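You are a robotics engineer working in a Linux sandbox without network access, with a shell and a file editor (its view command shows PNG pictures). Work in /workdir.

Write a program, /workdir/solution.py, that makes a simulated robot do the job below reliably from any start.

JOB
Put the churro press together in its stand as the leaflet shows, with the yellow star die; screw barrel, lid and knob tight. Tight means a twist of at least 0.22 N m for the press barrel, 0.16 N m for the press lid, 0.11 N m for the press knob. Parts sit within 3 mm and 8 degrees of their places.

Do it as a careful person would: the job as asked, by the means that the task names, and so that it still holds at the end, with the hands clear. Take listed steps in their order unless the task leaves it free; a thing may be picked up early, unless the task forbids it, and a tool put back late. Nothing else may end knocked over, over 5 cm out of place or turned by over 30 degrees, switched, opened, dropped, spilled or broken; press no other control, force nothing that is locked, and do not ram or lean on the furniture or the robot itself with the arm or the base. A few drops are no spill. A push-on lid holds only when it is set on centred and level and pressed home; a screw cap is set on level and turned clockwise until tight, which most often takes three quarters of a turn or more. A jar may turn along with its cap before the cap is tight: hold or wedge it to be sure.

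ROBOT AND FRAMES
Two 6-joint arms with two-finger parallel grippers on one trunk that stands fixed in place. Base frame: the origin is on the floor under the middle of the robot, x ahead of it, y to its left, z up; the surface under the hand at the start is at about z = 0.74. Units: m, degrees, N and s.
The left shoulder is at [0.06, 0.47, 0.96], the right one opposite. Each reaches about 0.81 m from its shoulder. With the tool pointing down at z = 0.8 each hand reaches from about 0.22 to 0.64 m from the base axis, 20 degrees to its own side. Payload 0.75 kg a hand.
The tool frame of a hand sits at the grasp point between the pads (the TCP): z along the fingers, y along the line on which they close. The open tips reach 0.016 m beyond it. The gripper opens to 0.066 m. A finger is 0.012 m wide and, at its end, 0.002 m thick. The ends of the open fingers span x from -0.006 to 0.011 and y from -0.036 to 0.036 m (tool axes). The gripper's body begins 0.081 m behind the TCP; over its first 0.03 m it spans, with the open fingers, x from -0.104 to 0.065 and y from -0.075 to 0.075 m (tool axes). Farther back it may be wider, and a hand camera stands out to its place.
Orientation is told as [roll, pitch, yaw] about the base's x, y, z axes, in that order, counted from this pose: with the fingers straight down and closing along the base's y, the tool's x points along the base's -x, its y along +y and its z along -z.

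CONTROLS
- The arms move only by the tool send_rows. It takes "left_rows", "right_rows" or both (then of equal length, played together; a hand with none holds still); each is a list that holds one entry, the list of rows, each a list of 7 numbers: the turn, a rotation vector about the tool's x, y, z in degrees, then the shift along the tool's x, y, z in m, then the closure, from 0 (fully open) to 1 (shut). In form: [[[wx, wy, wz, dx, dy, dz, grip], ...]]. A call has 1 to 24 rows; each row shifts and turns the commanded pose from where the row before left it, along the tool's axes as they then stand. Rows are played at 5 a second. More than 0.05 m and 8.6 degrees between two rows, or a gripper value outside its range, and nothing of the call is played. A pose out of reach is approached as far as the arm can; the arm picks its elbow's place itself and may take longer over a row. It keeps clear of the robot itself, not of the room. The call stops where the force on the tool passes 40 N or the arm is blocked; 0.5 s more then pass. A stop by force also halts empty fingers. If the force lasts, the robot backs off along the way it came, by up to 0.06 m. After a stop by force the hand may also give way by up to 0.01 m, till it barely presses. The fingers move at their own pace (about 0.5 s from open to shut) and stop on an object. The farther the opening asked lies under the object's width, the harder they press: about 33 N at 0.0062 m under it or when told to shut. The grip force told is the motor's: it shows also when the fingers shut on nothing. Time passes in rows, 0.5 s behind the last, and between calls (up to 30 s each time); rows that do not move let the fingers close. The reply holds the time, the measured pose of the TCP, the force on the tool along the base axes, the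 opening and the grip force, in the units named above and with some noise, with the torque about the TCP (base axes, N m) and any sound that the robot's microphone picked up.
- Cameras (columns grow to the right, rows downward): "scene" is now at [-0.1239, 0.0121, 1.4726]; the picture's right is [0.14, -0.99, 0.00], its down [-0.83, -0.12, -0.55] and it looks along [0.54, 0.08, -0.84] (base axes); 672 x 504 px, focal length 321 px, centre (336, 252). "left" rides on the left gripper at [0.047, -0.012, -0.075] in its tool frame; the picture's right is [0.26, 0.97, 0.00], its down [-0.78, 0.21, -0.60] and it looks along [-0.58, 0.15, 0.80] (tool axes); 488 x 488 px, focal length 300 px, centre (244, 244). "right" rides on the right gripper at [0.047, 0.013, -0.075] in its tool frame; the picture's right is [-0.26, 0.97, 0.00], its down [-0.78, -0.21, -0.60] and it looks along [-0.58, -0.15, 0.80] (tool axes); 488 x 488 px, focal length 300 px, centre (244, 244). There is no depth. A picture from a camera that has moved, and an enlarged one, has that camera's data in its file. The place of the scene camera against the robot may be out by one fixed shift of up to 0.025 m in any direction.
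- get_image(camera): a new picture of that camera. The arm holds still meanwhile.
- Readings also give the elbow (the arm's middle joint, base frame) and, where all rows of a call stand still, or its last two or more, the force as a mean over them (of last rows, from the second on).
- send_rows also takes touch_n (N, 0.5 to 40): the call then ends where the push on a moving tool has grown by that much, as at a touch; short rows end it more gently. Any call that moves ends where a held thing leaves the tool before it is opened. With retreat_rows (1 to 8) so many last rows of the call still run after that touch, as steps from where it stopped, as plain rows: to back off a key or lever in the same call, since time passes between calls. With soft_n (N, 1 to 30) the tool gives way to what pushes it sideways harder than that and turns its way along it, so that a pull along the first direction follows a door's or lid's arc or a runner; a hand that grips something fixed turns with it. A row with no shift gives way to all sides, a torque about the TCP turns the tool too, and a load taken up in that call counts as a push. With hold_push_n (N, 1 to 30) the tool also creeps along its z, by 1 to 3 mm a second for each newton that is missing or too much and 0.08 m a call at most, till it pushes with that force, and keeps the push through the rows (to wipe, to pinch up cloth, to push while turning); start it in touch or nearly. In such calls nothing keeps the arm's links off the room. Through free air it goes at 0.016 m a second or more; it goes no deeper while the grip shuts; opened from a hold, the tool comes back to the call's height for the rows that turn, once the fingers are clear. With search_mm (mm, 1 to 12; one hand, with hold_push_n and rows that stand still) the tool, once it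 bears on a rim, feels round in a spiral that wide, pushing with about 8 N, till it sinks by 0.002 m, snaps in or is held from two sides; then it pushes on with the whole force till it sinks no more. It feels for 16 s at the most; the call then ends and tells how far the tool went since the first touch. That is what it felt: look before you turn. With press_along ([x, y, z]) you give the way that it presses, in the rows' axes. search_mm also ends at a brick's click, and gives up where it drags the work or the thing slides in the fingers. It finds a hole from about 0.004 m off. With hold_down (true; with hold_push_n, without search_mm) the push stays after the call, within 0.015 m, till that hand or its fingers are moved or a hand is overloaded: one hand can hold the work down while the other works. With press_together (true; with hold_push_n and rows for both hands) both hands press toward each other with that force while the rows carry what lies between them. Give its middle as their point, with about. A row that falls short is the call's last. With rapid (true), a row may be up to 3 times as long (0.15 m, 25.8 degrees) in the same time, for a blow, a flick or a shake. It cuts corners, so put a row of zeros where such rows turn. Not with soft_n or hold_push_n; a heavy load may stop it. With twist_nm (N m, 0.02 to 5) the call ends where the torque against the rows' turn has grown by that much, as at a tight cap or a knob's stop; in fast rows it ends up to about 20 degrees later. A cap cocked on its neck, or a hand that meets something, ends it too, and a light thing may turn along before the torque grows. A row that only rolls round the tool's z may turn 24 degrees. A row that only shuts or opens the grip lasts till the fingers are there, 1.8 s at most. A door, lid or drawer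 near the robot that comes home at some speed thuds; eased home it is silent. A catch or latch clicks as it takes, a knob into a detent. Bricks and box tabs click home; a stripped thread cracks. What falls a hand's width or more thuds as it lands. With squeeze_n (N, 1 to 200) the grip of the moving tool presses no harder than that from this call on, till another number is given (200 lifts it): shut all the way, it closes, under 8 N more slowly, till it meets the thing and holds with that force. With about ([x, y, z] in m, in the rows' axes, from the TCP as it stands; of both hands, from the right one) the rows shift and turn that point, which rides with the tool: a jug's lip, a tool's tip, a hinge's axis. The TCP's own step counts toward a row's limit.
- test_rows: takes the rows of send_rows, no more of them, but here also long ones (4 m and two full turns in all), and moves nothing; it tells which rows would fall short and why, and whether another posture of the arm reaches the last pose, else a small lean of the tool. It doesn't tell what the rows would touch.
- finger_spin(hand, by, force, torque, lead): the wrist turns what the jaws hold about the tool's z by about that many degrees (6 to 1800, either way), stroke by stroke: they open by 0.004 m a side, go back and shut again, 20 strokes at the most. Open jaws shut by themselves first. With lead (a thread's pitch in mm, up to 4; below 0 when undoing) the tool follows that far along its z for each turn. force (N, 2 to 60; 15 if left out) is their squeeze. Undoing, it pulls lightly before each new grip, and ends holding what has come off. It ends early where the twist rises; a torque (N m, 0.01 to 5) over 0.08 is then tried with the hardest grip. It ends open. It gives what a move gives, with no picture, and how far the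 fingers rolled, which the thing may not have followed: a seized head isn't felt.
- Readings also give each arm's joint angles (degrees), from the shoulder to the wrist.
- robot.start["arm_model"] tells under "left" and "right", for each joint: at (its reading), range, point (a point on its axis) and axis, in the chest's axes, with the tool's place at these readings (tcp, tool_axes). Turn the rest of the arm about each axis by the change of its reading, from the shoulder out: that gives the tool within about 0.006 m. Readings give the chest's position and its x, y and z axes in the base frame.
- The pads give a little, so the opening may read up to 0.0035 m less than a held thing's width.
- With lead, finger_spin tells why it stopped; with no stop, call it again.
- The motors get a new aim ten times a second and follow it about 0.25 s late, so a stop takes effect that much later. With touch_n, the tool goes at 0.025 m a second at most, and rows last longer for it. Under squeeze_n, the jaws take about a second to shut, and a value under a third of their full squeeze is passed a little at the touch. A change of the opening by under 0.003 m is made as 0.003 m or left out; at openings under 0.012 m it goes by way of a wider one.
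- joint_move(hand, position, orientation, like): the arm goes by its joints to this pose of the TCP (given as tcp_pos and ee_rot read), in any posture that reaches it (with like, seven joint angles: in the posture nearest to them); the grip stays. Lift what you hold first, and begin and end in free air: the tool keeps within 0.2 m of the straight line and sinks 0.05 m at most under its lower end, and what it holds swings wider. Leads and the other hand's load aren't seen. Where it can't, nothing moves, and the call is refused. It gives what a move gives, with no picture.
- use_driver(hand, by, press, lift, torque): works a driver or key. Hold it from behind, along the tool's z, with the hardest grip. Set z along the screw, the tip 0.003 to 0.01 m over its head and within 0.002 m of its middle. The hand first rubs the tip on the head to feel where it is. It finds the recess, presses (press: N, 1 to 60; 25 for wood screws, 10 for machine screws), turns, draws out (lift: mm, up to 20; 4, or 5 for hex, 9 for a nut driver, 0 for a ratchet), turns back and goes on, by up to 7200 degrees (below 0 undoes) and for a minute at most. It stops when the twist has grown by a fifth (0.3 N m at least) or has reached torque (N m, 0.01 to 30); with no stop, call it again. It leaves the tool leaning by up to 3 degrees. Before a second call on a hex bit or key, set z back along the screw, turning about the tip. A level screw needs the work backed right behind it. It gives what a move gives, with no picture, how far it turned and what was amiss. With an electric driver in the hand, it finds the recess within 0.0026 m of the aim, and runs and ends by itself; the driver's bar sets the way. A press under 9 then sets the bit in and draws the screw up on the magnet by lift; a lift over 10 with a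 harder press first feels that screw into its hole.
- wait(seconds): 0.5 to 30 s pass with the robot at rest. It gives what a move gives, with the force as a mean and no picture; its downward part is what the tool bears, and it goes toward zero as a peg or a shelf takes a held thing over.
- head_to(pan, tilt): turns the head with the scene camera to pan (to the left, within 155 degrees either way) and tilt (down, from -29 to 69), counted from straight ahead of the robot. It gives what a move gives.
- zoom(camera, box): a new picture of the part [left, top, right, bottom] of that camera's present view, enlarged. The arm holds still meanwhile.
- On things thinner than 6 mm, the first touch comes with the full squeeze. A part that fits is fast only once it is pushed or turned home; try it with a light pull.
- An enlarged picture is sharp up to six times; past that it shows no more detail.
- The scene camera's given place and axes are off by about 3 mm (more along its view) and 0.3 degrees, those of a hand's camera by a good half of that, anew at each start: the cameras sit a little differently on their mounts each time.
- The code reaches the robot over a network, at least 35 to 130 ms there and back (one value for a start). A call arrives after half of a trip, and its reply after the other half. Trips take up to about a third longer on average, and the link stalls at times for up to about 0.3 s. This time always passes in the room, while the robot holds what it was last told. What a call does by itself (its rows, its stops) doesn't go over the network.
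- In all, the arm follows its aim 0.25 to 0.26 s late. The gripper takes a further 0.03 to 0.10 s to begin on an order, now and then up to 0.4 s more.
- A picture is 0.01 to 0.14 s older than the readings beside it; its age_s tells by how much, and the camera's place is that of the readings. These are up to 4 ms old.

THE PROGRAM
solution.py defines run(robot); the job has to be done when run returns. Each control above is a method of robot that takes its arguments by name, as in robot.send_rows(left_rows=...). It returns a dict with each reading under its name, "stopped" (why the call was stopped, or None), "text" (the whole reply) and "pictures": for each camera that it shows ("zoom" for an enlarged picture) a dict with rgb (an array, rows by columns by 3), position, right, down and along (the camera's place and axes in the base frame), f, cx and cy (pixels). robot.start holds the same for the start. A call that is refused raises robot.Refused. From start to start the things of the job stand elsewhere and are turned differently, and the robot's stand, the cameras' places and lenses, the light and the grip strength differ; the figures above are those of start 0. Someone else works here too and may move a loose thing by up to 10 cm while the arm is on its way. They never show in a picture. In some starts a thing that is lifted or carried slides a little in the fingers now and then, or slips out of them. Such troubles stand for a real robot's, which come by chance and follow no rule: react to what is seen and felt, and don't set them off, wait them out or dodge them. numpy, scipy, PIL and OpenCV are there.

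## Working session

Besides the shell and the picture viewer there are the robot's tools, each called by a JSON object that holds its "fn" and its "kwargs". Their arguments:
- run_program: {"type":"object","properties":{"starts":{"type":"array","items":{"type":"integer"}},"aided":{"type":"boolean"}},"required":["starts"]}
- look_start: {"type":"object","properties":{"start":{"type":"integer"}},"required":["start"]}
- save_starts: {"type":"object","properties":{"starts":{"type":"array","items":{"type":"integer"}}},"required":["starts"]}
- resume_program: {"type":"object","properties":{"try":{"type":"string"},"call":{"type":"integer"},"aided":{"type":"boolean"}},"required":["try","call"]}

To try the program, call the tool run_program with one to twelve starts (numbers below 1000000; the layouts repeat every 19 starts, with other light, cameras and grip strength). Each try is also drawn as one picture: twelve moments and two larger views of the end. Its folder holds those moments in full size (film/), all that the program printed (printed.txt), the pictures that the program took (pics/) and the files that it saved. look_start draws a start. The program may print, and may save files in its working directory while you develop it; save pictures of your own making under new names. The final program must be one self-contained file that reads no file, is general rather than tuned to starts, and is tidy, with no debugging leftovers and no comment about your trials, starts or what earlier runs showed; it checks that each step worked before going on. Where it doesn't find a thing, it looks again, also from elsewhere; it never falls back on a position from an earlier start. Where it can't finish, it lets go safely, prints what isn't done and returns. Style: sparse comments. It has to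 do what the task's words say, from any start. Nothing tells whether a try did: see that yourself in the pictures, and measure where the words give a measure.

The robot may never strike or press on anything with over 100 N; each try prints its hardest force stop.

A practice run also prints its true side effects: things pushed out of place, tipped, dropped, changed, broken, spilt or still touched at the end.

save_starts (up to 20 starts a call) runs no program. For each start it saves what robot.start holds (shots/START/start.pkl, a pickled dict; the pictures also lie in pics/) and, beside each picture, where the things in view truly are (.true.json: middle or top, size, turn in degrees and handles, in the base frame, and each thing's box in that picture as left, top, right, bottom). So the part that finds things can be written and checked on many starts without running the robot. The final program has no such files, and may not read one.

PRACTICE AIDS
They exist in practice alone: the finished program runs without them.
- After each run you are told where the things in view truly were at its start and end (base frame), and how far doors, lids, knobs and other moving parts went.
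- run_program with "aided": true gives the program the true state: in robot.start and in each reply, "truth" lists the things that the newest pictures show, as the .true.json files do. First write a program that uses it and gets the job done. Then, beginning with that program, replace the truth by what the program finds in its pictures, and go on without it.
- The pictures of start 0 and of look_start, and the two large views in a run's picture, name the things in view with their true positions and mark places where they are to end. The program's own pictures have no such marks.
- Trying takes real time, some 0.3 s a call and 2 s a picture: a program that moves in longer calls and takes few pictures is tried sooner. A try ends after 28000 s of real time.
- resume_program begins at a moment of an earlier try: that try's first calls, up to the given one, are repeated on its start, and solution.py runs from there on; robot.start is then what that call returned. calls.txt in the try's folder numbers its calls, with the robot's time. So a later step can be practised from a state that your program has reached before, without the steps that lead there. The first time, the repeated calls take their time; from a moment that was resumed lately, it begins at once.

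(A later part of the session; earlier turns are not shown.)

```bash
cd /workdir && ls -la . src dev && wc -l src/* && cat src/a_geom.py src/b_kin.py
```

```text
.:
total 100
drwxr-xr-x  9 agent agent  4096 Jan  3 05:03 .
drwxr-xr-x 22 root  root   4096 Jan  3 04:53 ..
drwxr-xr-x  3 agent agent  4096 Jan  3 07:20 dev
drwxr-xr-x  2 agent agent  4096 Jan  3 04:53 pics
drwxr-xr-x 48 agent agent  4096 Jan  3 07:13 runs
drwxr-xr-x 21 agent agent  4096 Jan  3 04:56 shots
-rw-r--r--  1 agent agent 64285 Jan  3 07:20 solution.py
drwxr-xr-x  2 agent agent  4096 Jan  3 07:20 src
drwxr-xr-x  3 agent agent  4096 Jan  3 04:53 start0
drwxr-xr-x  2 agent agent  4096 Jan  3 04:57 v

dev:
total 1192
drwxr-xr-x 3 agent agent    4096 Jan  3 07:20 .
drwxr-xr-x 9 agent agent    4096 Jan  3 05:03 ..
-rw-r--r-- 1 agent agent   11969 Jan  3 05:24 V.pkl
-rw-r--r-- 1 agent agent     548 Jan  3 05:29 build.py
-rw-r--r-- 1 agent agent     573 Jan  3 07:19 crop.py
-rw-r--r-- 1 agent agent     381 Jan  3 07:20 ed.py
-rw-r--r-- 1 agent agent     979 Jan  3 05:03 env0.py
-rw-r--r-- 1 agent agent    5091 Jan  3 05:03 kin0.py
-rw-r--r-- 1 agent agent    1017 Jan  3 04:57 lay.py
-rw-r--r-- 1 agent agent     208 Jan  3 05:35 lib.py
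-rw-r--r-- 1 agent agent     772 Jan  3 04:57 mont.py
-rw-r--r-- 1 agent agent 1022978 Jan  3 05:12 obs0.pkl
-rw-r--r-- 1 agent agent    2570 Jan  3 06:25 old_lower.txt
-rw-r--r-- 1 agent agent    1108 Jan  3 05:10 par.json
-rw-r--r-- 1 agent agent    1050 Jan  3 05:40 plot.py
-rw-r--r-- 1 agent agent    6054 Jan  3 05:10 shapes0.py
drwxr-xr-x 2 agent agent    4096 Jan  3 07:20 src_old1
-rw-r--r-- 1 agent agent     778 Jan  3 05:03 t1.py
-rw-r--r-- 1 agent agent    1120 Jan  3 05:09 t2.py
-rw-r--r-- 1 agent agent    1227 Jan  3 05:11 t3.py
-rw-r--r-- 1 agent agent    1967 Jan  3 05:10 t4.py
-rw-r--r-- 1 agent agent     736 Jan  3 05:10 t5.py
-rw-r--r-- 1 agent agent    1914 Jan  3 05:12 t6.py
-rw-r--r-- 1 agent agent    1712 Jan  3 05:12 t7.py
-rw-r--r-- 1 agent agent    3561 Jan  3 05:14 t8.py
-rw-r--r-- 1 agent agent    3630 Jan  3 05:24 t8b.py
-rw-r--r-- 1 agent agent     777 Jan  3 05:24 t9.py
-rw-r--r-- 1 agent agent    1017 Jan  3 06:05 top.py
-rw-r--r-- 1 agent agent     448 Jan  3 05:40 u1.py
-rw-r--r-- 1 agent agent     466 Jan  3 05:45 u2.py
-rw-r--r-- 1 agent agent    4794 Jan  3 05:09 vis0.py
-rw-r--r-- 1 agent agent    1244 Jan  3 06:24 w1.py
-rw-r--r-- 1 agent agent    5786 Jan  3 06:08 x1.py
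-rw-r--r-- 1 agent agent    1861 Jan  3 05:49 x2.py
-rw-r--r-- 1 agent agent    1320 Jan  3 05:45 x3.py
-rw-r--r-- 1 agent agent    4876 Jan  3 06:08 x4.py
-rw-r--r-- 1 agent agent    5538 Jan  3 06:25 x5.py
-rw-r--r-- 1 agent agent     767 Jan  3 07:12 x6.py
-rw-r--r-- 1 agent agent    1666 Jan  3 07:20 x7.py
-rw-r--r-- 1 agent agent    4280 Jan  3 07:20 z_dev.py

src:
total 80
drwxr-xr-x 2 agent agent  4096 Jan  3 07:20 .
drwxr-xr-x 9 agent agent  4096 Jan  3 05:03 ..
-rw-r--r-- 1 agent agent  2576 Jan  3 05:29 a_geom.py
-rw-r--r-- 1 agent agent  3932 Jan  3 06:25 b_kin.py
-rw-r--r-- 1 agent agent  7382 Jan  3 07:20 c_shapes.py
-rw-r--r-- 1 agent agent  5660 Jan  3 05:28 d_vision.py
-rw-r--r-- 1 agent agent  7625 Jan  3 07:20 e_world.py
-rw-r--r-- 1 agent agent 10801 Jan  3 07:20 f_arm.py
-rw-r--r-- 1 agent agent  5024 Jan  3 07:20 g_eyes.py
-rw-r--r-- 1 agent agent  6231 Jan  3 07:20 i_plan.py
-rw-r--r-- 1 agent agent  9059 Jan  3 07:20 j_job.py
  125 src/a_geom.py
   78 src/b_kin.py
  155 src/c_shapes.py
  108 src/d_vision.py
  160 src/e_world.py
  219 src/f_arm.py
   92 src/g_eyes.py
  120 src/i_plan.py
  174 src/j_job.py
 1231 total
"""Assembles the churro press with two arms, guided by edge models of its parts."""
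import math
from collections import namedtuple
from functools import cached_property

import cv2
import numpy as np
from scipy import ndimage
from scipy.linalg import block_diag
from scipy.spatial import ConvexHull
from scipy.spatial.distance import cdist
from scipy.spatial.transform import Rotation

MM = 1e-3
DEG = np.pi / 180
TABLE = 0.74
UP = np.array([0.0, 0.0, 1.0])
DOWN = np.diag([-1.0, 1.0, -1.0])
SIDE = {'left': 1, 'right': -1}
OTHER = {'left': 'right', 'right': 'left'}


class Trouble(Exception):
    """A step did not work out."""


# ---------------------------------------------------------------- geometry

def rot(v):
    return cv2.Rodrigues(np.asarray(v, float))[0]


def rotvec(R):
    return Rotation.from_matrix(R).as_rotvec()


def rx(a):
    return rot([a, 0, 0])


def ry(a):
    return rot([0, a, 0])


def rz(a):
    return rot([0, 0, a])


def pose(R=np.eye(3), p=(0, 0, 0)):
    T = np.eye(4)
    T[:3, :3], T[:3, 3] = R, p
    return T


def inv(T):
    return pose(T[:3, :3].T, -T[:3, :3].T @ T[:3, 3])


def apply(T, P):
    return np.asarray(P) @ T[:3, :3].T + T[:3, 3]


def shifted(T, d):
    return pose(T[:3, :3], T[:3, 3] + d)


def nudged(T, d):
    """T moved in its own axes by d = (shift, rotation vector)."""
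    return T @ pose(rot(d[3:]), d[:3])


def offset(A, B):
    """The d with nudged(A, d) == B."""
    D = inv(A) @ B
    return np.concatenate([D[:3, 3], rotvec(D[:3, :3])])


def norm(v):
    return np.linalg.norm(v, axis=-1)


def unit(v):
    v = np.asarray(v, float)
    return v / np.maximum(norm(v), 1e-12)[..., None]


def wrap(a, period=2 * np.pi):
    return (a + period / 2) % period - period / 2


def heading(v):
    return np.arctan2(v[1], v[0])


def swing(a, b):
    """The least rotation that takes direction a to b."""
    c = np.cross(a, b)
    axis = unit(c) if norm(c) > 1e-9 else unit(np.cross(a, [0.6, 0.8, 0.0]))
    return rot(axis * np.arctan2(norm(c), np.dot(a, b)))


def lean(T):
    return np.arccos(np.clip(T[2, 2], -1, 1))


def levelled(T):
    return pose(swing(T[:3, 2], UP) @ T[:3, :3], T[:3, 3])


def blend(A, B, t):
    R = A[:3, :3] @ rot(t * rotvec(A[:3, :3].T @ B[:3, :3]))
    return pose(R, A[:3, 3] + t * (B[:3, 3] - A[:3, 3]))


def skew(v):
    return np.cross(np.eye(3), np.asarray(v)[..., None, :])


def adjoint(T):
    """Carries a small motion from the axes of T to those of its parent."""
    A = np.kron(np.eye(2), T[:3, :3])
    A[:3, 3:] = skew(T[:3, 3]) @ T[:3, :3]
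    return A


# -------------------------------------------------------------- kinematics

SHOULDER = {hand: pose(p=[0.06, 0.47 * s, 0.96]) for hand, s in SIDE.items()}
LINKS = np.array([[0, 0, 0], [0, 0, 0], [0.05955, 0, 0.3], [0.2, 0, 0], [0.1, 0, 0], [0.1047, 0, 0]])
AXES = np.eye(3)[[2, 1, 1, 0, 1, 0]]
TURNS = skew(AXES)
FLANGE = pose(ry(np.pi / 2), [0.095, 0, 0])
LOWEST = np.radians([-150, -60, 30, -160, 12, -166])
HIGHEST = np.radians([150, 66, 168, 160, 118, 166])
OPENING = 0.066
FINGERTIP = 0.016
FINGER = MM * np.array([[x, y, z] for z, xs, thick in ((16, (-6, 7), 2), (-45, (-22, 22), 23), (-82, (-22, 22), 26))
                        for x in xs for y in (0, thick)])
MOUNT = {hand: pose(Rotation.from_matrix([[0.2535 * s, -0.777, -0.5765],
                                          [0.967, 0.204 * s, 0.151 * s],
                                          [0.0, -0.596, 0.803]]).as_matrix(), [0.0476, -0.0125 * s, -0.0758])
         for hand, s in SIDE.items()}


def frames(q):
    """The six joints' frames and the tool's, seen from the shoulder."""
    q = (np.asarray(q) - [0, 0, np.pi / 2, 0, 0, 0])[..., None, None]
    A = np.zeros(q.shape[:-2] + (4, 4))
    A[..., :3, :3] = np.eye(3) + np.sin(q) * TURNS + (1 - np.cos(q)) * (TURNS @ TURNS)
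    A[..., :3, 3], A[..., 3, 3] = LINKS, 1
    F = [A[..., 0, :, :]]
    for i in range(1, 6):
        F.append(F[-1] @ A[..., i, :, :])
    return np.stack(F + [F[-1] @ FLANGE], -3)


def joints(T):
    """The joint angles that give tool poses T, seen from the shoulder."""
    upper, bend, fore = norm(LINKS[2]), np.arctan2(LINKS[2, 0], LINKS[2, 2]), 0.3
    x, y, z = np.moveaxis(T[..., :3, 3] - (LINKS[5, 0] + FLANGE[0, 3]) * T[..., :3, 2], -1, 0)
    span = np.sqrt(x * x + y * y + z * z)
    rise = np.arccos(np.clip((upper ** 2 + span ** 2 - fore ** 2) / (2 * upper * span), -1, 1))
    elbow = np.arccos(np.clip((span ** 2 - upper ** 2 - fore ** 2) / (2 * upper * fore), -1, 1))
    q = np.stack([np.arctan2(y, x), np.arctan2(np.hypot(x, y), z) - rise - bend, elbow + bend] + 3 * [0 * x], -1)
    M = np.swapaxes(frames(q)[..., 2, :3, :3], -1, -2) @ T[..., :3, :3] @ FLANGE[:3, :3].T
    q[..., 3] = np.arctan2(M[..., 1, 0], -M[..., 2, 0])
    q[..., 4] = np.arccos(np.clip(M[..., 0, 0], -1, 1))
    q[..., 5] = np.arctan2(M[..., 0, 1], M[..., 0, 2])
    return q


def leeway(q):
    """How far the joints are from their limits; below 0 where a pose is out of reach."""
    return np.minimum(q - LOWEST, HIGHEST - q).min(-1)


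def jacobian(F, point):
    axes = np.einsum('ijk,ik->ij', F[:6, :3, :3], AXES)
    return np.c_[np.cross(axes, point - F[:6, :3, 3]), axes].T


def hand_balls(opening):
    """Balls (x, y, z, radius) that cover the gripper, in the tool's frame."""
    tip, root = FINGER[:4], FINGER[4:8]
    corners = np.array([tip + t * (root - tip) for t in (0, 0.07, 0.15, 0.25, 0.37, 0.5, 0.65, 0.82, 1, 1.2)])
    finger = np.concatenate([corners, (corners[:, :2] + corners[:, 2:]) / 2], 1).reshape(-1, 3)
    finger = np.c_[finger + [0, opening / 2, 0], np.zeros(len(finger))]
    rail = [[x, y, -0.1, 0.022] for x in (-0.014, 0.014) for y in np.linspace(-0.058, 0.058, 6)]
    housing = [[x, y, -0.103, 0.026] for x in (-0.082, -0.055, -0.03, 0.043) for y in (-0.025, 0, 0.025)]
    rest = [[0.05, 0, -0.085, 0.028], [-0.07, 0, -0.135, 0.04], [0, 0, -0.14, 0.05], [0, 0, -0.19, 0.045]]
    return np.vstack([finger, finger * [1, -1, 1, 1], rail, housing, rest])


def arm_balls(F, balls):
    """The hand's balls and those of the links, for arms with frames F."""
    T = F[..., -1, :, :]
    hand = balls[:, :3] @ np.swapaxes(T[..., :3, :3], -1, -2) + T[..., None, :3, 3]
    shoulder, elbow, wrist = (F[..., i, None, :3, 3] for i in (1, 2, 4))
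    t = np.linspace(0, 1, 8)[:, None]
    centres = np.concatenate([hand, elbow + t * (wrist - elbow), elbow + t[1:4] * (shoulder - elbow)], -2)
    return centres, np.r_[balls[:, 3], np.full(11, 0.042)]
```

```bash
cd /workdir && cat src/c_shapes.py src/d_vision.py
```

```text
# ------------------------------------------------------------------ shapes

def polygon(sides, flats):
    a = (np.arange(sides) + 0.5) * 2 * np.pi / sides
    return np.stack([np.cos(a), np.sin(a)], 1) * flats / 2 / np.cos(np.pi / sides)


def rectangle(x, y):
    return np.array([[x, y], [-x, y], [-x, -y], [x, -y]]) / 2


def faces(section):
    out = unit((np.roll(section, -1, 0) - section)[:, ::-1] * [1, -1])
    return out, (out * section).sum(1)


def outside(section, P):
    """How far points lie outside a section (a radius or a convex polygon)."""
    if np.ndim(section) == 0:
        return np.hypot(P[:, 0], P[:, 1]) - section
    out, reach = faces(section)
    return (P[:, :2] @ out.T - reach).max(1)


def crossing(section, o, d, grow):
    """Where rays o + t d enter and leave an endless prism."""
    if np.ndim(section) == 0:
        a = np.maximum((d * d).sum(1), 1e-12)
        b = (o * d).sum(1) / a
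        root = np.sqrt(np.maximum(b * b - ((o * o).sum(1) - (section + grow) ** 2) / a, 0))
        return -b - root, -b + root
    out, reach = faces(section)
    rate = d @ out.T + 1e-12
    t = (reach + grow - o @ out.T) / rate
    return np.where(rate < 0, t, -9).max(1), np.where(rate > 0, t, 9).min(1)


class Shape:
    """A stack of hollow prisms along z, with the edges that show in pictures. Given in mm."""

    def __init__(self):
        self.solids = []
        self.edges = np.zeros((0, 13))

    def solid(self, section, z0, z1, hole=None):
        self.solids.append((section * MM, z0 * MM, z1 * MM, None if hole is None else hole * MM))
        self.height = max(solid[2] for solid in self.solids)
        self.radius = max(np.max(norm(np.atleast_1d(solid[0]))) for solid in self.solids)
        return self

    def edge(self, P, along, radius=0, first=0, second=0):
        """Points of an edge, rounded by radius between the normals of its two faces."""
        columns = [P * MM, along + 0 * P, first + 0 * P, second + 0 * P, np.full((len(P), 1), radius * MM)]
        self.edges = np.vstack([self.edges, np.hstack(columns)])
        return self

    def rim(self, section, z, n, radius=0):
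        if np.ndim(section) == 0:
            a = np.linspace(0, 2 * np.pi, n, endpoint=False)
            out = np.stack([np.cos(a), np.sin(a), 0 * a], 1)
            return self.edge(out * (section - radius) + UP * (z - radius), np.cross(UP, out), radius, out, UP)
        corners = np.c_[section, np.full(len(section), z)]
        t = np.linspace(0.07, 0.93, n)[:, None]
        for A, B in zip(corners, np.roll(corners, -1, 0)):
            out = unit(np.cross(B - A, UP))
            self.edge(A + t * (B - A) - radius * (out + UP), unit(B - A), radius, out, UP)
        return self

    def wall(self, section, z0, z1, n):
        Z = np.linspace(z0, z1, n + 2)[1:-1, None] * UP
        if np.ndim(section) == 0:
            return self.edge(Z, UP, section).edge(Z, -UP, section)
        for corner in section:
            self.edge(Z + [*corner, 0], UP)
        return self

    def distance(self, P):
        least = np.full(len(P), 9.0)
        for section, z0, z1, hole in self.solids:
            side = outside(section, P) if hole is None else np.maximum(outside(section, P), -outside(hole, P))
            end = np.maximum(z0 - P[:, 2], P[:, 2] - z1)
            least = np.minimum(least, np.where((side > 0) & (end > 0), np.hypot(side, end), np.maximum(side, end)))
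        return least

    def hides(self, P, eye, grow=-0.15 * MM):
        d = eye - P
        hidden = np.zeros(len(P), bool)
        for section, z0, z1, hole in self.solids:
            a, b = crossing(section, P[:, :2], d[:, :2], grow)
            t = (np.array([[z0 - grow], [z1 + grow]]) - P[:, 2]) / (d[:, 2] + 1e-12)
            a, b = np.maximum(np.maximum(a, t.min(0)), 0), np.minimum(np.minimum(b, t.max(0)), 1)
            hit = b > a
            if hole is not None:
                c, e = crossing(hole, P[:, :2], d[:, :2], -grow)
                hit &= (c > a) | (e < b)
            hidden |= hit
        return hidden

    def outline(self, eye):
        """The edge points that show from eye, and their directions."""
        P, along, first, second, radius = np.split(self.edges, [3, 6, 9, 12], 1)
        view = eye - P
        view = view - along * (view * along).sum(1)[:, None]
        n = unit(np.cross(along, view))
        n *= np.where((n * (first + second)).sum(1) < 0, -1, 1)[:, None]
        s = np.minimum(radius / np.maximum(norm(view), 1e-9)[:, None], 1)
        n = n * np.sqrt(1 - s * s) + unit(view) * s
        P = P + radius * n
        ok = (radius[:, 0] == 0) | (((n * first).sum(1) >= 0) & ((n * second).sum(1) >= 0))
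        ok &= ~self.hides(P, eye)
        return P[ok], along[ok]

    def skin(self):
        """Points all over the outside."""
        rings = []
        for section, z0, z1, _ in self.solids:
            if np.ndim(section) == 0:
                round_it = unit(polygon(16, 1)) * section
            else:
                round_it = np.vstack([section + t * (np.roll(section, 1, 0) - section) for t in np.arange(6) / 6])
            for z in np.linspace(z0, z1, 2 + int((z1 - z0) / 0.025)):
                rings.append(np.c_[round_it, np.full(len(round_it), z)])
        return np.vstack(rings)


def model_parts():
    nut, socket, plank = polygon(6, 51), polygon(6, 52.15), rectangle(119.7, 21.8)
    return {
        'stand': Shape().solid(rectangle(137.2, 137.2), 0, 26.6).solid(40, 27, 39.75, 15.7)
        .solid(40, 38.75, 50.6, socket).rim(rectangle(140, 140), 28, 20, 4).rim(40, 50.6, 64).rim(40, 28, 64)
        .wall(40, 28, 50.6, 8).rim(socket, 50.6, 12).rim(socket, 39.75, 12).rim(15.7, 39.75, 40).rim(15.7, 28, 40),
        'ring': Shape().solid(nut, 0, 2.9, 13.9).solid(nut, 0, 23.8, 21.06).rim(nut, 23.8, 12).rim(nut, 0, 12)
        .wall(nut, 0, 23.8, 8).rim(21.06, 23.8, 64).rim(13.9, 2.9, 40).rim(13.9, 0, 40).rim(21.06, 2.9, 40),
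        'die': Shape().solid(20.4, 9.7, 17.8).solid(11, 0, 17.8).rim(20.4, 17.8, 64).rim(20.4, 9.7, 64)
        .wall(20.4, 9.7, 17.8, 3).rim(11, 0, 32).wall(11, 0, 9.7, 4),
        'seal': Shape().solid(20.35, 0, 3.7, 17.43).rim(20.35, 3.7, 64).rim(20.35, 0, 64).rim(17.43, 3.7, 64)
        .rim(17.43, 0, 64),
        'barrel': Shape().solid(20.5, 0, 12).solid(21.47, 10, 105).solid(21.47, 10, 129.7, 19)
        .solid(23.55, 116, 128, 19).rim(19, 129.7, 64).rim(22.6, 129.7, 64).wall(23.55, 116, 128, 5)
        .wall(21.47, 12, 116, 30).rim(20.5, 0, 64),
        'piston': Shape().solid(16.9, 0, 16.3).solid(5.3, 0, 170.5).solid(2.92, 0, 194.7).rim(16.9, 16.3, 64)
        .rim(16.9, 0, 64).wall(16.9, 0, 16.3, 8).wall(5.3, 16.3, 170.5, 60).rim(5.3, 170.5, 24)
        .wall(2.92, 170.5, 194.7, 22).rim(2.92, 195.6, 32, 0.9).rim(5.3, 16.3, 24),
        'lid': Shape().solid(27.9, 0, 13.5, 6.42).solid(11.9, 12.5, 21.5, 6.42).rim(27.9, 13.5, 64).rim(27.9, 0, 64)
        .wall(27.9, 0, 13.5, 4).rim(11.9, 21.5, 40).rim(11.9, 13.5, 40).rim(6.42, 21.5, 32),
        'bar': Shape().solid(plank, 0, 15.5, 3.55).rim(plank, 15.5, 20).rim(plank, 0, 20).wall(plank, 0, 15.5, 4)
        .rim(3.55, 15.5, 24),
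        'knob': Shape().solid(14.1, 14.1, 23.4).solid(14.85, 14.1, 22).solid(9.4, 0, 16).rim(14.85, 24.2, 64, 2.2)
        .rim(14.85, 14.1, 64).wall(14.85, 14.1, 22, 4).rim(9.4, 0, 40).wall(9.4, 0, 14.1, 5),
    }


SHAPES = model_parts()


# ---------------------------------------------------------------- pictures

FRAME = {'scene': np.array([672, 504]), 'left': np.array([488, 488]), 'right': np.array([488, 488])}
FINGER_FACES = np.unique(ConvexHull(FINGER).equations.round(6), axis=0)
Fit = namedtuple('Fit', 'T info score share')


def fingers_hide(P, eye, opening):
    """Which points the fingers hide from eye, all in the tool's frame."""
    hidden = np.zeros(len(P), bool)
    for side in (1, -1):
        A, B = (X * [1, side, 1] - [0, opening / 2, 0] for X in (P, eye))
        rate = (B - A) @ FINGER_FACES[:, :3].T + 1e-12
        t = (1.5 * MM - FINGER_FACES[:, 3] - A @ FINGER_FACES[:, :3].T) / rate
        hidden |= np.where(rate < 0, t, 0).max(1).clip(0) < np.where(rate > 0, t, 1).min(1).clip(None, 1)
    return hidden


def balls_hide(P, eye, centres, radii):
    rays, C = unit(P - eye), centres - eye
    along = np.clip(rays @ C.T, 0, norm(P - eye)[:, None])
    return (norm(C - along[..., None] * rays[:, None]) < radii).any(1)


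class Picture:
    """A picture with its edges. Poses and points are in the camera's frame."""

    def __init__(self, data):
        self.rgb = np.asarray(data['rgb'], np.uint8)
        self.f, self.centre = data['f'], np.array([data['cx'], data['cy']]) - 0.5
        self.size = np.array(self.rgb.shape[1::-1])
        r, g, b = cv2.split(cv2.GaussianBlur(np.sqrt(self.rgb.astype(np.float32) / 255 + 0.02), (0, 0), 0.9))
        tones = cv2.merge([(r + g + b) / 3, r - g, 0.4 * (r + g) - 0.8 * b])
        self.gx, self.gy = cv2.Sobel(tones, -1, 1, 0) / 8, cv2.Sobel(tones, -1, 0, 1) / 8

    def pixels(self, P):
        return self.centre + self.f * P[..., :2] / np.maximum(P[..., 2:], 1e-3)

    def inside(self, uv, border=3):
        return ((uv > border) & (uv < self.size - 1 - border)).all(-1)

    @cached_property
    def edge_maps(self):
        """Blurred edge strength in twelve directions."""
        xx, xy, yy = ((a * b).sum(-1) for a, b in ((self.gx, self.gx), (self.gx, self.gy), (self.gy, self.gy)))
        maps = []
        for k in range(12):
            c, s = math.cos(k * math.pi / 12), math.sin(k * math.pi / 12)
            across = np.maximum(xx * c * c + 2 * xy * c * s + yy * s * s, 0)
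            e = np.maximum(np.sqrt(across) - 1.5 * np.sqrt(np.maximum(xx + yy - across, 0)) - 0.002, 0)
            maps.append(cv2.GaussianBlur(cv2.dilate(e / (e + 0.012), np.ones((5, 5))), (0, 0), 2.5))
        return np.array(maps)

    def outline(self, shape, T, hidden):
        """Visible edge points, their pixels and normals, and their share of the whole outline."""
        P, along = shape.outline(inv(T)[:3, 3])
        Q = apply(T, P)
        uv = self.pixels(Q)
        normals = unit(self.pixels(Q + 1e-4 * along @ T[:3, :3].T) - uv)[:, ::-1] * [1, -1]
        ok = self.inside(uv) & ~hidden(Q)
        return P[ok], uv[ok], normals[ok], ok.sum() / max(len(ok), 1)

    def slide(self, shape, T, hidden, reach):
        """Moves a pose across the picture, by reach pixels at most, to where its outline fits best."""
        P, uv, normals, _ = self.outline(shape, T, hidden)
        if len(P) < 12:
            return T
        maps = np.pad(self.edge_maps, ((0, 0), (reach, reach), (reach, reach)))
        bins = np.round(heading(normals.T) / np.pi * 12).astype(int) % 12
        votes = sum(maps[k, v:v + 2 * reach + 1, u:u + 2 * reach + 1] for (u, v), k in zip(uv.round().astype(int), bins))
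        v, u = np.unravel_index(votes.argmax(), votes.shape)
        return shifted(T, np.array([u - reach, v - reach, 0]) * apply(T, P)[:, 2].mean() / self.f)

    def nearest_edges(self, uv, normals, reach):
        """How far along its normal each point finds an edge, and how surely."""
        s = np.arange(-reach - 0.5, reach + 0.6, 0.5)
        line = (uv[:, None] + normals[:, None] * s[None, :, None]).astype(np.float32)
        gx, gy = (cv2.remap(g, line, None, cv2.INTER_CUBIC) for g in (self.gx, self.gy))
        nx, ny = normals[:, None, :1], normals[:, None, 1:]
        E = np.maximum(norm(gx * nx + gy * ny) - norm(gx * ny - gy * nx), 0)
        mid = E[:, 1:-1]
        peaks = ((mid >= E[:, :-2]) & (mid > E[:, 2:])) * mid / (mid + 0.03) * np.exp(-(s[1:-1] / reach) ** 2)
        j = peaks.argmax(1) + 1
        a, b, c = (E[np.arange(len(j)), j + k] for k in (-1, 0, 1))
        away = s[j] + 0.25 * np.clip((a - c) / np.minimum(a - 2 * b + c, -1e-9), -1, 1)
        return away, (peaks.max(1) > 0) * b * b / (b * b + 0.007 ** 2)

    def fit(self, shape, T, hidden, doubt, reaches=(12, 8, 6, 4, 3, 2, 2)):
        """Pulls a pose, of covariance doubt, onto the edges near its outline."""
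        first, stiffness = T, np.linalg.inv(doubt)
        for reach in reaches:
            P, uv, normals, share = self.outline(shape, T, hidden)
            if len(P) < 16:
                return Fit(T, np.zeros((6, 6)), 0.0, 0.0)
            away, sure = self.nearest_edges(uv, normals, reach)
            Q = apply(T, P)
            g = np.c_[normals, -(normals * Q[:, :2]).sum(1) / Q[:, 2]] * (self.f / Q[:, 2:]) @ T[:3, :3]
            J = np.c_[g, np.cross(P, g)]
            noise = np.hypot(0.35, 0.08 * MM * self.f / Q[:, 2].mean())
            pull, d = stiffness @ offset(T, first), np.zeros(6)
            for _ in range(4):
                w = sure / (1 + ((away - J @ d) / (0.3 * reach + 0.1)) ** 2) ** 2 * min(1, 30 / len(P)) / noise ** 2
                info = (J.T * w) @ J
                d = np.linalg.solve(info + stiffness, (J.T * w) @ away + pull)
            T = nudged(T, d)
        return Fit(T, info, float((sure * (abs(away - J @ d) < 2.5 * noise + 0.2)).mean()), share)
```

```bash
cd /workdir && cat src/e_world.py src/f_arm.py
```

```text
# ------------------------------------------------------------- world model

def covariance(mm, degrees, R=np.eye(3)):
    """Of a pose with axes R, from its doubt along and about its parent's axes."""
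    sd = np.r_[np.ones(3) * mm * MM, np.ones(3) * degrees * DEG]
    A = np.kron(np.eye(2), R)
    return A.T @ np.diag(sd ** 2) @ A


class Sight:
    """A part's pose as one camera saw it, linearised about the present estimate."""

    def __init__(self, eye, thing, fit):
        self.eye, self.thing, self.T, self.at = eye, thing, fit.T, None
        ray = np.r_[0.002 * inv(fit.T)[:3, 3], 0, 0, 0]
        floor = (covariance(0.15, 0.15) + np.outer(ray, ray)) / max(fit.share, 0.2)
        self.info = np.linalg.inv(np.linalg.inv(fit.info + 1e-2 * np.eye(6)) + floor)

    def error(self, world):
        if self.at is None or abs(world.x[self.index] - self.at).max() > 0.002:
            T, self.J, self.index = world.predict(self.eye, self.thing)
            self.miss, self.at = offset(self.T, T), world.x[self.index]
        return self.miss + self.J @ (world.x[self.index] - self.at)


class World:
    """Where the parts are, and how arms and cameras differ from their readings, fitted to all sightings."""

    def __init__(self):
        self.x, self.cov, self.prior = np.zeros(0), np.zeros((0, 0)), np.zeros((0, 0))
        self.slot, self.guess, self.sights = {}, [], []
        self.holder, self.fixtures = {}, {}
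        self.q, self.opening = {}, {}
        for hand in SIDE:
            self.unknown((hand, 'joints'), None, np.diag(np.radians([1.2, 0.8, 0.8, 3, 2, 3]) ** 2))
            self.unknown((hand, 'base'), SHOULDER[hand], covariance([3, 3, 2], [0.35, 0.35, 0.01]))
            self.unknown(hand, MOUNT[hand], covariance(1.8, 0.2))

    def read(self, reply):
        for hand in SIDE:
            R = Rotation.from_euler('xyz', reply[hand + '_ee_rot'], degrees=True).as_matrix() @ DOWN
            self.q[hand] = joints(inv(SHOULDER[hand]) @ pose(R, reply[hand + '_tcp_pos']))
            self.opening[hand] = reply[hand + '_gripper_width']

    def unknown(self, key, T, cov):
        self.slot[key] = len(self.guess)
        self.guess.append(T)
        self.x = np.r_[self.x, np.zeros(6)]
        self.cov, self.prior = block_diag(self.cov, cov), block_diag(self.prior, np.linalg.inv(cov))

    def put(self, name, T, mm, degrees, holder=None):
        """From now on the part is about at T and goes along with its holder, a hand or the stand."""
        self.holder[name] = holder
        T = inv(self.frame(holder)) @ T
        self.unknown(name, T, covariance(mm, degrees, T[:3, :3]))

    def value(self, slot):
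        return nudged(self.guess[slot], self.x[6 * slot:6 * slot + 6])

    def local(self, key):
        return self.value(self.slot[key])

    def zeros(self, hand):
        return self.x.reshape(-1, 6)[self.slot[hand, 'joints']]

    def links(self, hand, q=None):
        return self.local((hand, 'base')) @ frames((self.q[hand] if q is None else q) + self.zeros(hand))

    def tool(self, hand, q=None):
        return self.links(hand, q)[..., -1, :, :]

    def joints(self, hand, T):
        return joints(inv(self.local((hand, 'base'))) @ T) - self.zeros(hand)

    def frame(self, holder):
        return self.tool(holder) if holder in SIDE else self.local(holder) if holder else pose()

    def carrier(self, key):
        holder = key if key in SIDE else self.holder.get(key)
        return self.slot[key], holder, self.q[holder] if holder in SIDE else self.slot.get(holder)

    def pose(self, key):
        """Of a part or a camera, in the room."""
        return self.frame(self.carrier(key)[1]) @ self.local(key)

    def held(self, hand):
        return next((name for name, holder in self.holder.items() if holder == hand), None)

    def chain(self, slot, holder, state):
        T, motions = self.value(slot), {}
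        if holder in SIDE:
            F = self.links(holder, state)
            T = F[-1] @ T
            motions = {self.slot[holder, 'base']: adjoint(self.local((holder, 'base'))),
                       self.slot[holder, 'joints']: jacobian(F, np.zeros(3))}
        elif holder:
            T, motions = self.value(state) @ T, {state: adjoint(self.value(state))}
        return T, {**motions, slot: adjoint(T)}

    def predict(self, eye, thing):
        """A thing's pose in a camera's frame, and its derivative by the unknowns at index."""
        (C, ours), (T, its) = self.chain(*eye), self.chain(*thing)
        slots = sorted({*ours, *its})
        J = adjoint(inv(T)) @ np.hstack([its.get(k, 0) - ours.get(k, 0) for k in slots])
        return inv(C) @ T, J, (6 * np.array(slots)[:, None] + np.arange(6)).ravel()

    def expect(self, camera, name, q=None):
        eye = self.carrier(camera) if q is None else (self.slot[camera], camera, q)
        T, J, index = self.predict(eye, self.carrier(name))
        return T, J @ self.cov[np.ix_(index, index)] @ J.T

    def surprise(self, camera, name, fit):
        sight = Sight(self.carrier(camera), self.carrier(name), fit)
        miss = sight.error(self)
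        return miss @ np.linalg.solve(self.expect(camera, name)[1] + np.linalg.inv(sight.info), miss)

    def learn(self, camera, name, fit):
        self.sights.append(Sight(self.carrier(camera), self.carrier(name), fit))
        for round_ in range(3):
            H, g = self.prior.copy(), self.prior @ self.x
            for sight in self.sights:
                miss = sight.error(self)
                new = round_ == 0 and sight is self.sights[-1]
                A = sight.J.T @ sight.info / (1 if new else 1 + miss @ sight.info @ miss / 15)
                H[np.ix_(sight.index, sight.index)] += A @ sight.J
                g[sight.index] += A @ miss
            self.x = self.x - np.linalg.solve(H, g)
        self.cov = np.linalg.inv(H)

    def bodies(self, skip=()):
        parts = [(SHAPES[name], self.pose(name)) for name in self.holder if name not in skip]
        return parts + [body for name, body in self.fixtures.items() if name not in skip]

    def room(self, centres, radii, skip=()):
        """The least distance, up to 5 cm, from each set of balls to the things in the room."""
        P = centres.reshape(-1, 3)
        r = np.broadcast_to(radii, centres.shape[:-1]).ravel()
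        least = np.minimum(P[:, 2] - r - TABLE, 0.05)
        for shape, T in self.bodies(skip):
            middle, size = apply(T, UP * shape.height / 2), np.hypot(shape.radius, shape.height / 2) + 0.05
            near = np.flatnonzero(abs(P[:, 1] - middle[1]) < size + r)
            near = near[norm(P[near] - middle) < size + r[near]]
            least[near] = np.minimum(least[near], shape.distance(apply(inv(T), P[near])) - r[near])
        return least.reshape(centres.shape[:-1]).min(-1)

    def screen(self, camera, skip):
        """A function that tells which points, in the camera's frame, something else hides."""
        C = self.pose(camera)
        bodies = [(shape, inv(T) @ C) for shape, T in self.bodies(skip) if not getattr(shape, 'zone', False)]
        hands = [(inv(self.tool(hand)) @ C, self.opening[hand]) for hand in SIDE]
        arms = [arm_balls(self.links(hand), hand_balls(0)) for hand in SIDE if hand != camera]

        def hidden(Q):
            masks = [shape.hides(apply(M, Q), M[:3, 3], 0.2 * MM) for shape, M in bodies]
            masks += [fingers_hide(apply(M, Q), M[:3, 3], opening) for M, opening in hands]
            masks += [balls_hide(apply(C, Q), C[:3, 3], centres[r > 0], r[r > 0]) for centres, r in arms]
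            return np.any(masks, 0)
        return hidden


# -------------------------------------------------------------------- arms

RUN_UP = 0.02


def friction(q):
    """How far each joint's aim may move either way before the joint follows."""
    return DEG * np.array([0.15, 0.45 + 1.1 * norm(frames(q)[4, :2, 3]), 0.35, 0.12, 0.15, 0.15])


def lead(q, slack):
    """How far the aims lie ahead of the joints, by sag and by where each stands in its friction band."""
    return slack * friction(q) - DEG * np.array([0, 2.6 * norm(frames(q)[4, :2, 3]) - 0.2, 0.35, 0, 0, 0])


def polyline(corners):
    steps = [np.linspace(a, b, 2 + int(abs(b - a)[:5].max() / (1.5 * DEG) + abs(b - a)[5] / (8 * DEG)))[1:]
             for a, b in zip(corners, corners[1:])]
    return np.vstack([corners[0], *steps])


class Arm:
    def __init__(self, robot, world, hand):
        self.robot, self.world, self.hand = robot, world, hand
        self.reply, self.aim, self.grip = robot.start, self.q, 0.0
        self.slack, self.bias, self.lost = np.zeros(6), np.zeros(6), True
        self.home = joints(pose(DOWN, [0.24, 0.02 * SIDE[hand], 0.12]))
        self.random = np.random.default_rng(0)

    @property
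    def q(self):
        return self.world.q[self.hand]

    @property
    def tool(self):
        return self.world.tool(self.hand)

    @property
    def opening(self):
        return self.world.opening[self.hand]

    @property
    def twist(self):
        return float(np.dot(self.reply[self.hand + '_moment'], self.tool[:3, 2]))

    def call(self, control, **arguments):
        self.reply = getattr(self.robot, control)(**arguments)
        self.world.read(self.reply)
        return self.reply

    def play(self, aims, **options):
        """Sends aims for the joints as rows."""
        T, rows = frames(np.vstack([self.aim, aims]))[:, -1], []
        for A, B in zip(T, T[1:]):
            d = offset(A, B).round(9)
            pieces = math.ceil(max(norm(d[:3]) / 0.045, norm(d[3:]) / (8.4 * DEG if d[:5].any() else 22 * DEG), 1))
            for k in range(pieces):
                d = offset(blend(A, B, k / pieces), blend(A, B, (k + 1) / pieces)).round(9)
                rows.append(np.r_[np.degrees(d[3:]), d[:3], self.grip].tolist())
        self.aim = aims[-1]
        for first in range(0, len(rows), 24):
            reply = self.call('send_rows', **{self.hand + '_rows': [rows[first:first + 24]]}, **options)
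            if reply['stopped'] or 'out of reach' in reply['text']:
                note('STOP', self.hand, reply['stopped'], extra_text(reply))
                self.aim, self.lost = self.q, True
                self.regain_aim()
                raise Trouble(f'the {self.hand} arm was stopped')

    def regain_aim(self):
        """After a stop the robot's own aim is unknown; a move to a given pose sets it again."""
        aim = self.q + lead(self.q, 0)
        T = SHOULDER[self.hand] @ frames(aim)[-1]
        angles = Rotation.from_matrix(T[:3, :3] @ DOWN).as_euler('xyz', degrees=True)
        try:
            self.call('joint_move', hand=self.hand, position=T[:3, 3].tolist(), orientation=angles.tolist(),
                      like=self.reply[self.hand + '_joint angles'])
        except self.robot.Refused as refusal:
            note('regain refused', refusal)
            return
        note('regained', np.degrees(self.q - aim))
        self.aim, self.slack, self.lost = aim, np.zeros(6), False

    def rest(self, rows=1, **options):
        self.play([self.aim] * rows, **options)

    def relax(self):
        """Takes back whatever push the arm has built up."""
        self.slack = self.slack / 2
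        self.play([self.q + self.bias + lead(self.q, self.slack)])

    def open(self, opening=OPENING):
        self.grip = float(np.clip(1 - opening / OPENING, 0, 1))
        self.rest(2)

    def close(self, force):
        self.grip = 1.0
        self.rest(4, squeeze_n=force)

    def follow(self, path, pace=1.0, **options):
        T = frames(path)[:, -1]
        turn = np.arccos(np.clip(((T[1:, :3, :3] * T[:-1, :3, :3]).sum((1, 2)) - 1) / 2, -1, 1))
        cost = np.max([norm(np.diff(T[:, :3, 3], axis=0)) / 0.034, turn / (7 * DEG),
                       abs(np.diff(path, axis=0)).max(1) / (8 * DEG)], 0)
        clock = np.r_[0, np.cumsum(cost + 1e-9)] / pace
        ticks = np.arange(1, math.ceil(clock[-1]) + 3)
        speed = np.minimum(np.minimum(ticks, ticks[::-1]), 3)
        path = np.stack([np.interp(np.cumsum(speed) / speed.sum() * clock[-1], clock, j) for j in path.T], 1)
        aims, extra = [], self.aim - self.q - lead(self.q, self.slack)
        for before, q in zip(np.vstack([self.q, path]), path):
            self.slack = np.clip(self.slack + np.clip(8 * (q - before) / friction(q), -0.9, 0.9), -1, 1)
            extra = extra * np.exp(-abs(q - before).max() / 0.5)
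            aims.append(q + lead(q, self.slack) + extra)
        self.play(aims + aims[-1:], **options)

    def clearance(self, q, skip=(), opening=None, load=None):
        """How near the arm, with what it holds or with load = (part, pose in hand), comes to anything."""
        world, other = self.world, OTHER[self.hand]
        balls, held = hand_balls(self.opening if opening is None else opening), world.held(self.hand)
        if load or held:
            held, inside = load or (held, world.local(held))
            skin = apply(inside, SHAPES[held].skin())
            balls = np.vstack([balls, np.c_[skin, np.zeros(len(skin))]]) if held not in skip else balls
        centres, radii = arm_balls(world.links(self.hand, q), balls)
        theirs, sizes = arm_balls(world.links(other), hand_balls(world.opening[other]))
        few = (sizes > 0) | (np.arange(len(sizes)) % 7 == 0)
        apart = (cdist(centres.reshape(-1, 3), theirs[few]) - sizes[few]).min(1).reshape(centres.shape[:-1]) - radii
        return np.minimum(world.room(centres, radii, (*skip, held)), apart.min(-1))

    def route(self, goal, margin):
        """A path for the joints that keeps clear of everything."""
        def raised(q):
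            T = self.world.tool(self.hand, q)
            lifted = [self.world.joints(self.hand, shifted(T, UP * z)) for z in (0.04, 0.09, 0.15, 0.22)]
            return [q, *np.clip(lifted, LOWEST, HIGHEST), np.r_[q[0], self.home[1:5], q[5]]]

        def length(corners):
            return norm(np.diff(corners, axis=0) * [1, 1, 0.8, 0.4, 0.4, 0.2]).sum()

        ends = np.array([self.q, goal])
        room, spots = self.clearance(ends), self.world.tool(self.hand, ends)[:, None, :3, 3]
        ways = [[self.q, a, b, goal] for a in raised(self.q) for b in raised(goal)]
        for way in ways * 6:
            middle = (way[1] + way[2]) / 2 + self.random.normal(0, [0.3, 0.3, 0.3, 0.4, 0.4, 0.8])
            ways.append([*way[:2], np.clip(middle, LOWEST, HIGHEST), *way[2:]])
        for way in sorted(ways, key=lambda way: length(way) + 0.3 * len(way)):
            path = polyline(way)
            gone = norm(self.world.tool(self.hand, path)[:, :3, 3] - spots)
            if (self.clearance(path) > np.minimum((room[:, None] + 0.15 * gone).min(0) - 0.003, margin)).all():
                return path
        raise Trouble(f'the {self.hand} arm finds no clear way')

    def travel(self, goal, margin=0.02):
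        if self.lost:
            self.regain_aim()
        self.follow(self.route(goal, margin), 0.8 if self.world.held(self.hand) else 1.0)
        self.bias = self.aim - self.q - lead(self.q, self.slack)
        note('  travel', self.hand, np.degrees(self.q).round(), 'miss', np.degrees(self.q - goal))

    def park(self):
        if abs(self.q - self.home).max() > 0.1:
            self.travel(self.home, 0.03)

    def line(self, goal):
        return self.world.joints(self.hand, np.array([blend(self.tool, goal, t) for t in np.linspace(0, 1, 20)]))

    def glide(self, goal, speed=0.05, **options):
        self.follow(self.line(goal), speed / 0.17, **options)

    def miss(self, goal, point):
        T = self.tool
        return np.r_[apply(goal, point) - apply(T, point), rotvec(goal[:3, :3] @ T[:3, :3].T)]

    def shift(self, shifts, **options):
        """Shifts the aim without turning it, which the arm follows most steadily."""
        T = frames(self.aim)[-1]
        self.play(joints(np.array([shifted(T, d) for d in shifts])), **options)

    def line_up(self, goal, point, way=-UP, within=0.35 * MM):
        """Brings a point of the tool to its goal. Runs at it anew each time, so that friction acts alike."""
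        F = self.world.links(self.hand)
        rates = np.linalg.inv(jacobian(F, F[-1, :3, 3]))[:3, :3]
        self.slack[:3] = np.where(rates @ way < 0, -1, 1)
        lacking = np.maximum(2 * friction(self.q)[:3] + 0.4 * DEG - abs(rates @ way) * RUN_UP, 0)
        back, aside = -RUN_UP * way, -np.linalg.solve(rates, self.slack[:3] * lacking)
        run = [0.6 * back, back + aside / 2, back + aside, back + aside, *np.outer([1, 0.7, 0.45, 0.25, 0.1, 0], back)]
        for attempt in range(10):
            miss = self.miss(goal, point)
            note('    line up', show(miss))
            askew = 0 < attempt < 4 and norm(miss[3:]) > 0.7 * DEG
            if attempt and not askew and norm(np.cross(miss[:3], way)) < within * (1 + attempt / 10):
                break
            turn, A = rot(miss[3:] * askew), frames(self.aim)[-1]
            A = pose(turn @ A[:3, :3], apply(A, point) + miss[:3] * (1 if attempt < 3 else 0.6)) @ pose(p=-point)
            self.play(joints(np.array([shifted(A, d) for d in run])))
        self.bias = self.aim - self.q - lead(self.q, self.slack)

    def approach(self, goal, point, way=-UP, within=0.35 * MM):
        self.glide(shifted(goal, -way * 0.008), 0.04)
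        self.line_up(goal, point, way, within)

    def lower(self, goal, point, way=-UP, step=1.5 * MM, push=4 * MM):
        """Goes on to goal in small steps, unless it comes to bear on something. Gives the way that is left."""
        pushed, left = 0.0, self.miss(goal, point)[:3] @ way
        while left > 0.4 * MM and pushed < push:
            before, meant = left, min(step, left)
            self.shift([way * meant])
            left = self.miss(goal, point)[:3] @ way
            pushed = max(0.0, pushed + meant - 1.2 * max(before - left, 0))
            note('    lower', show(self.miss(goal, point)), 'pushed %.1f' % (pushed / MM), self.reply[self.hand + '_wrist_force'])
        return left

    def roll(self, angle, step=12 * DEG, sink=0.0, **options):
        """Turns the wrist clockwise, seen from behind, while the aim sinks."""
        T, rows = frames(self.aim)[-1], math.ceil(abs(angle) / step)
        share = np.arange(1, rows + 1) / rows
        self.slack[5] = np.sign(angle)
        self.play([joints(shifted(T @ pose(rz(angle * t)), -UP * sink * t)) for t in share], **options)
```

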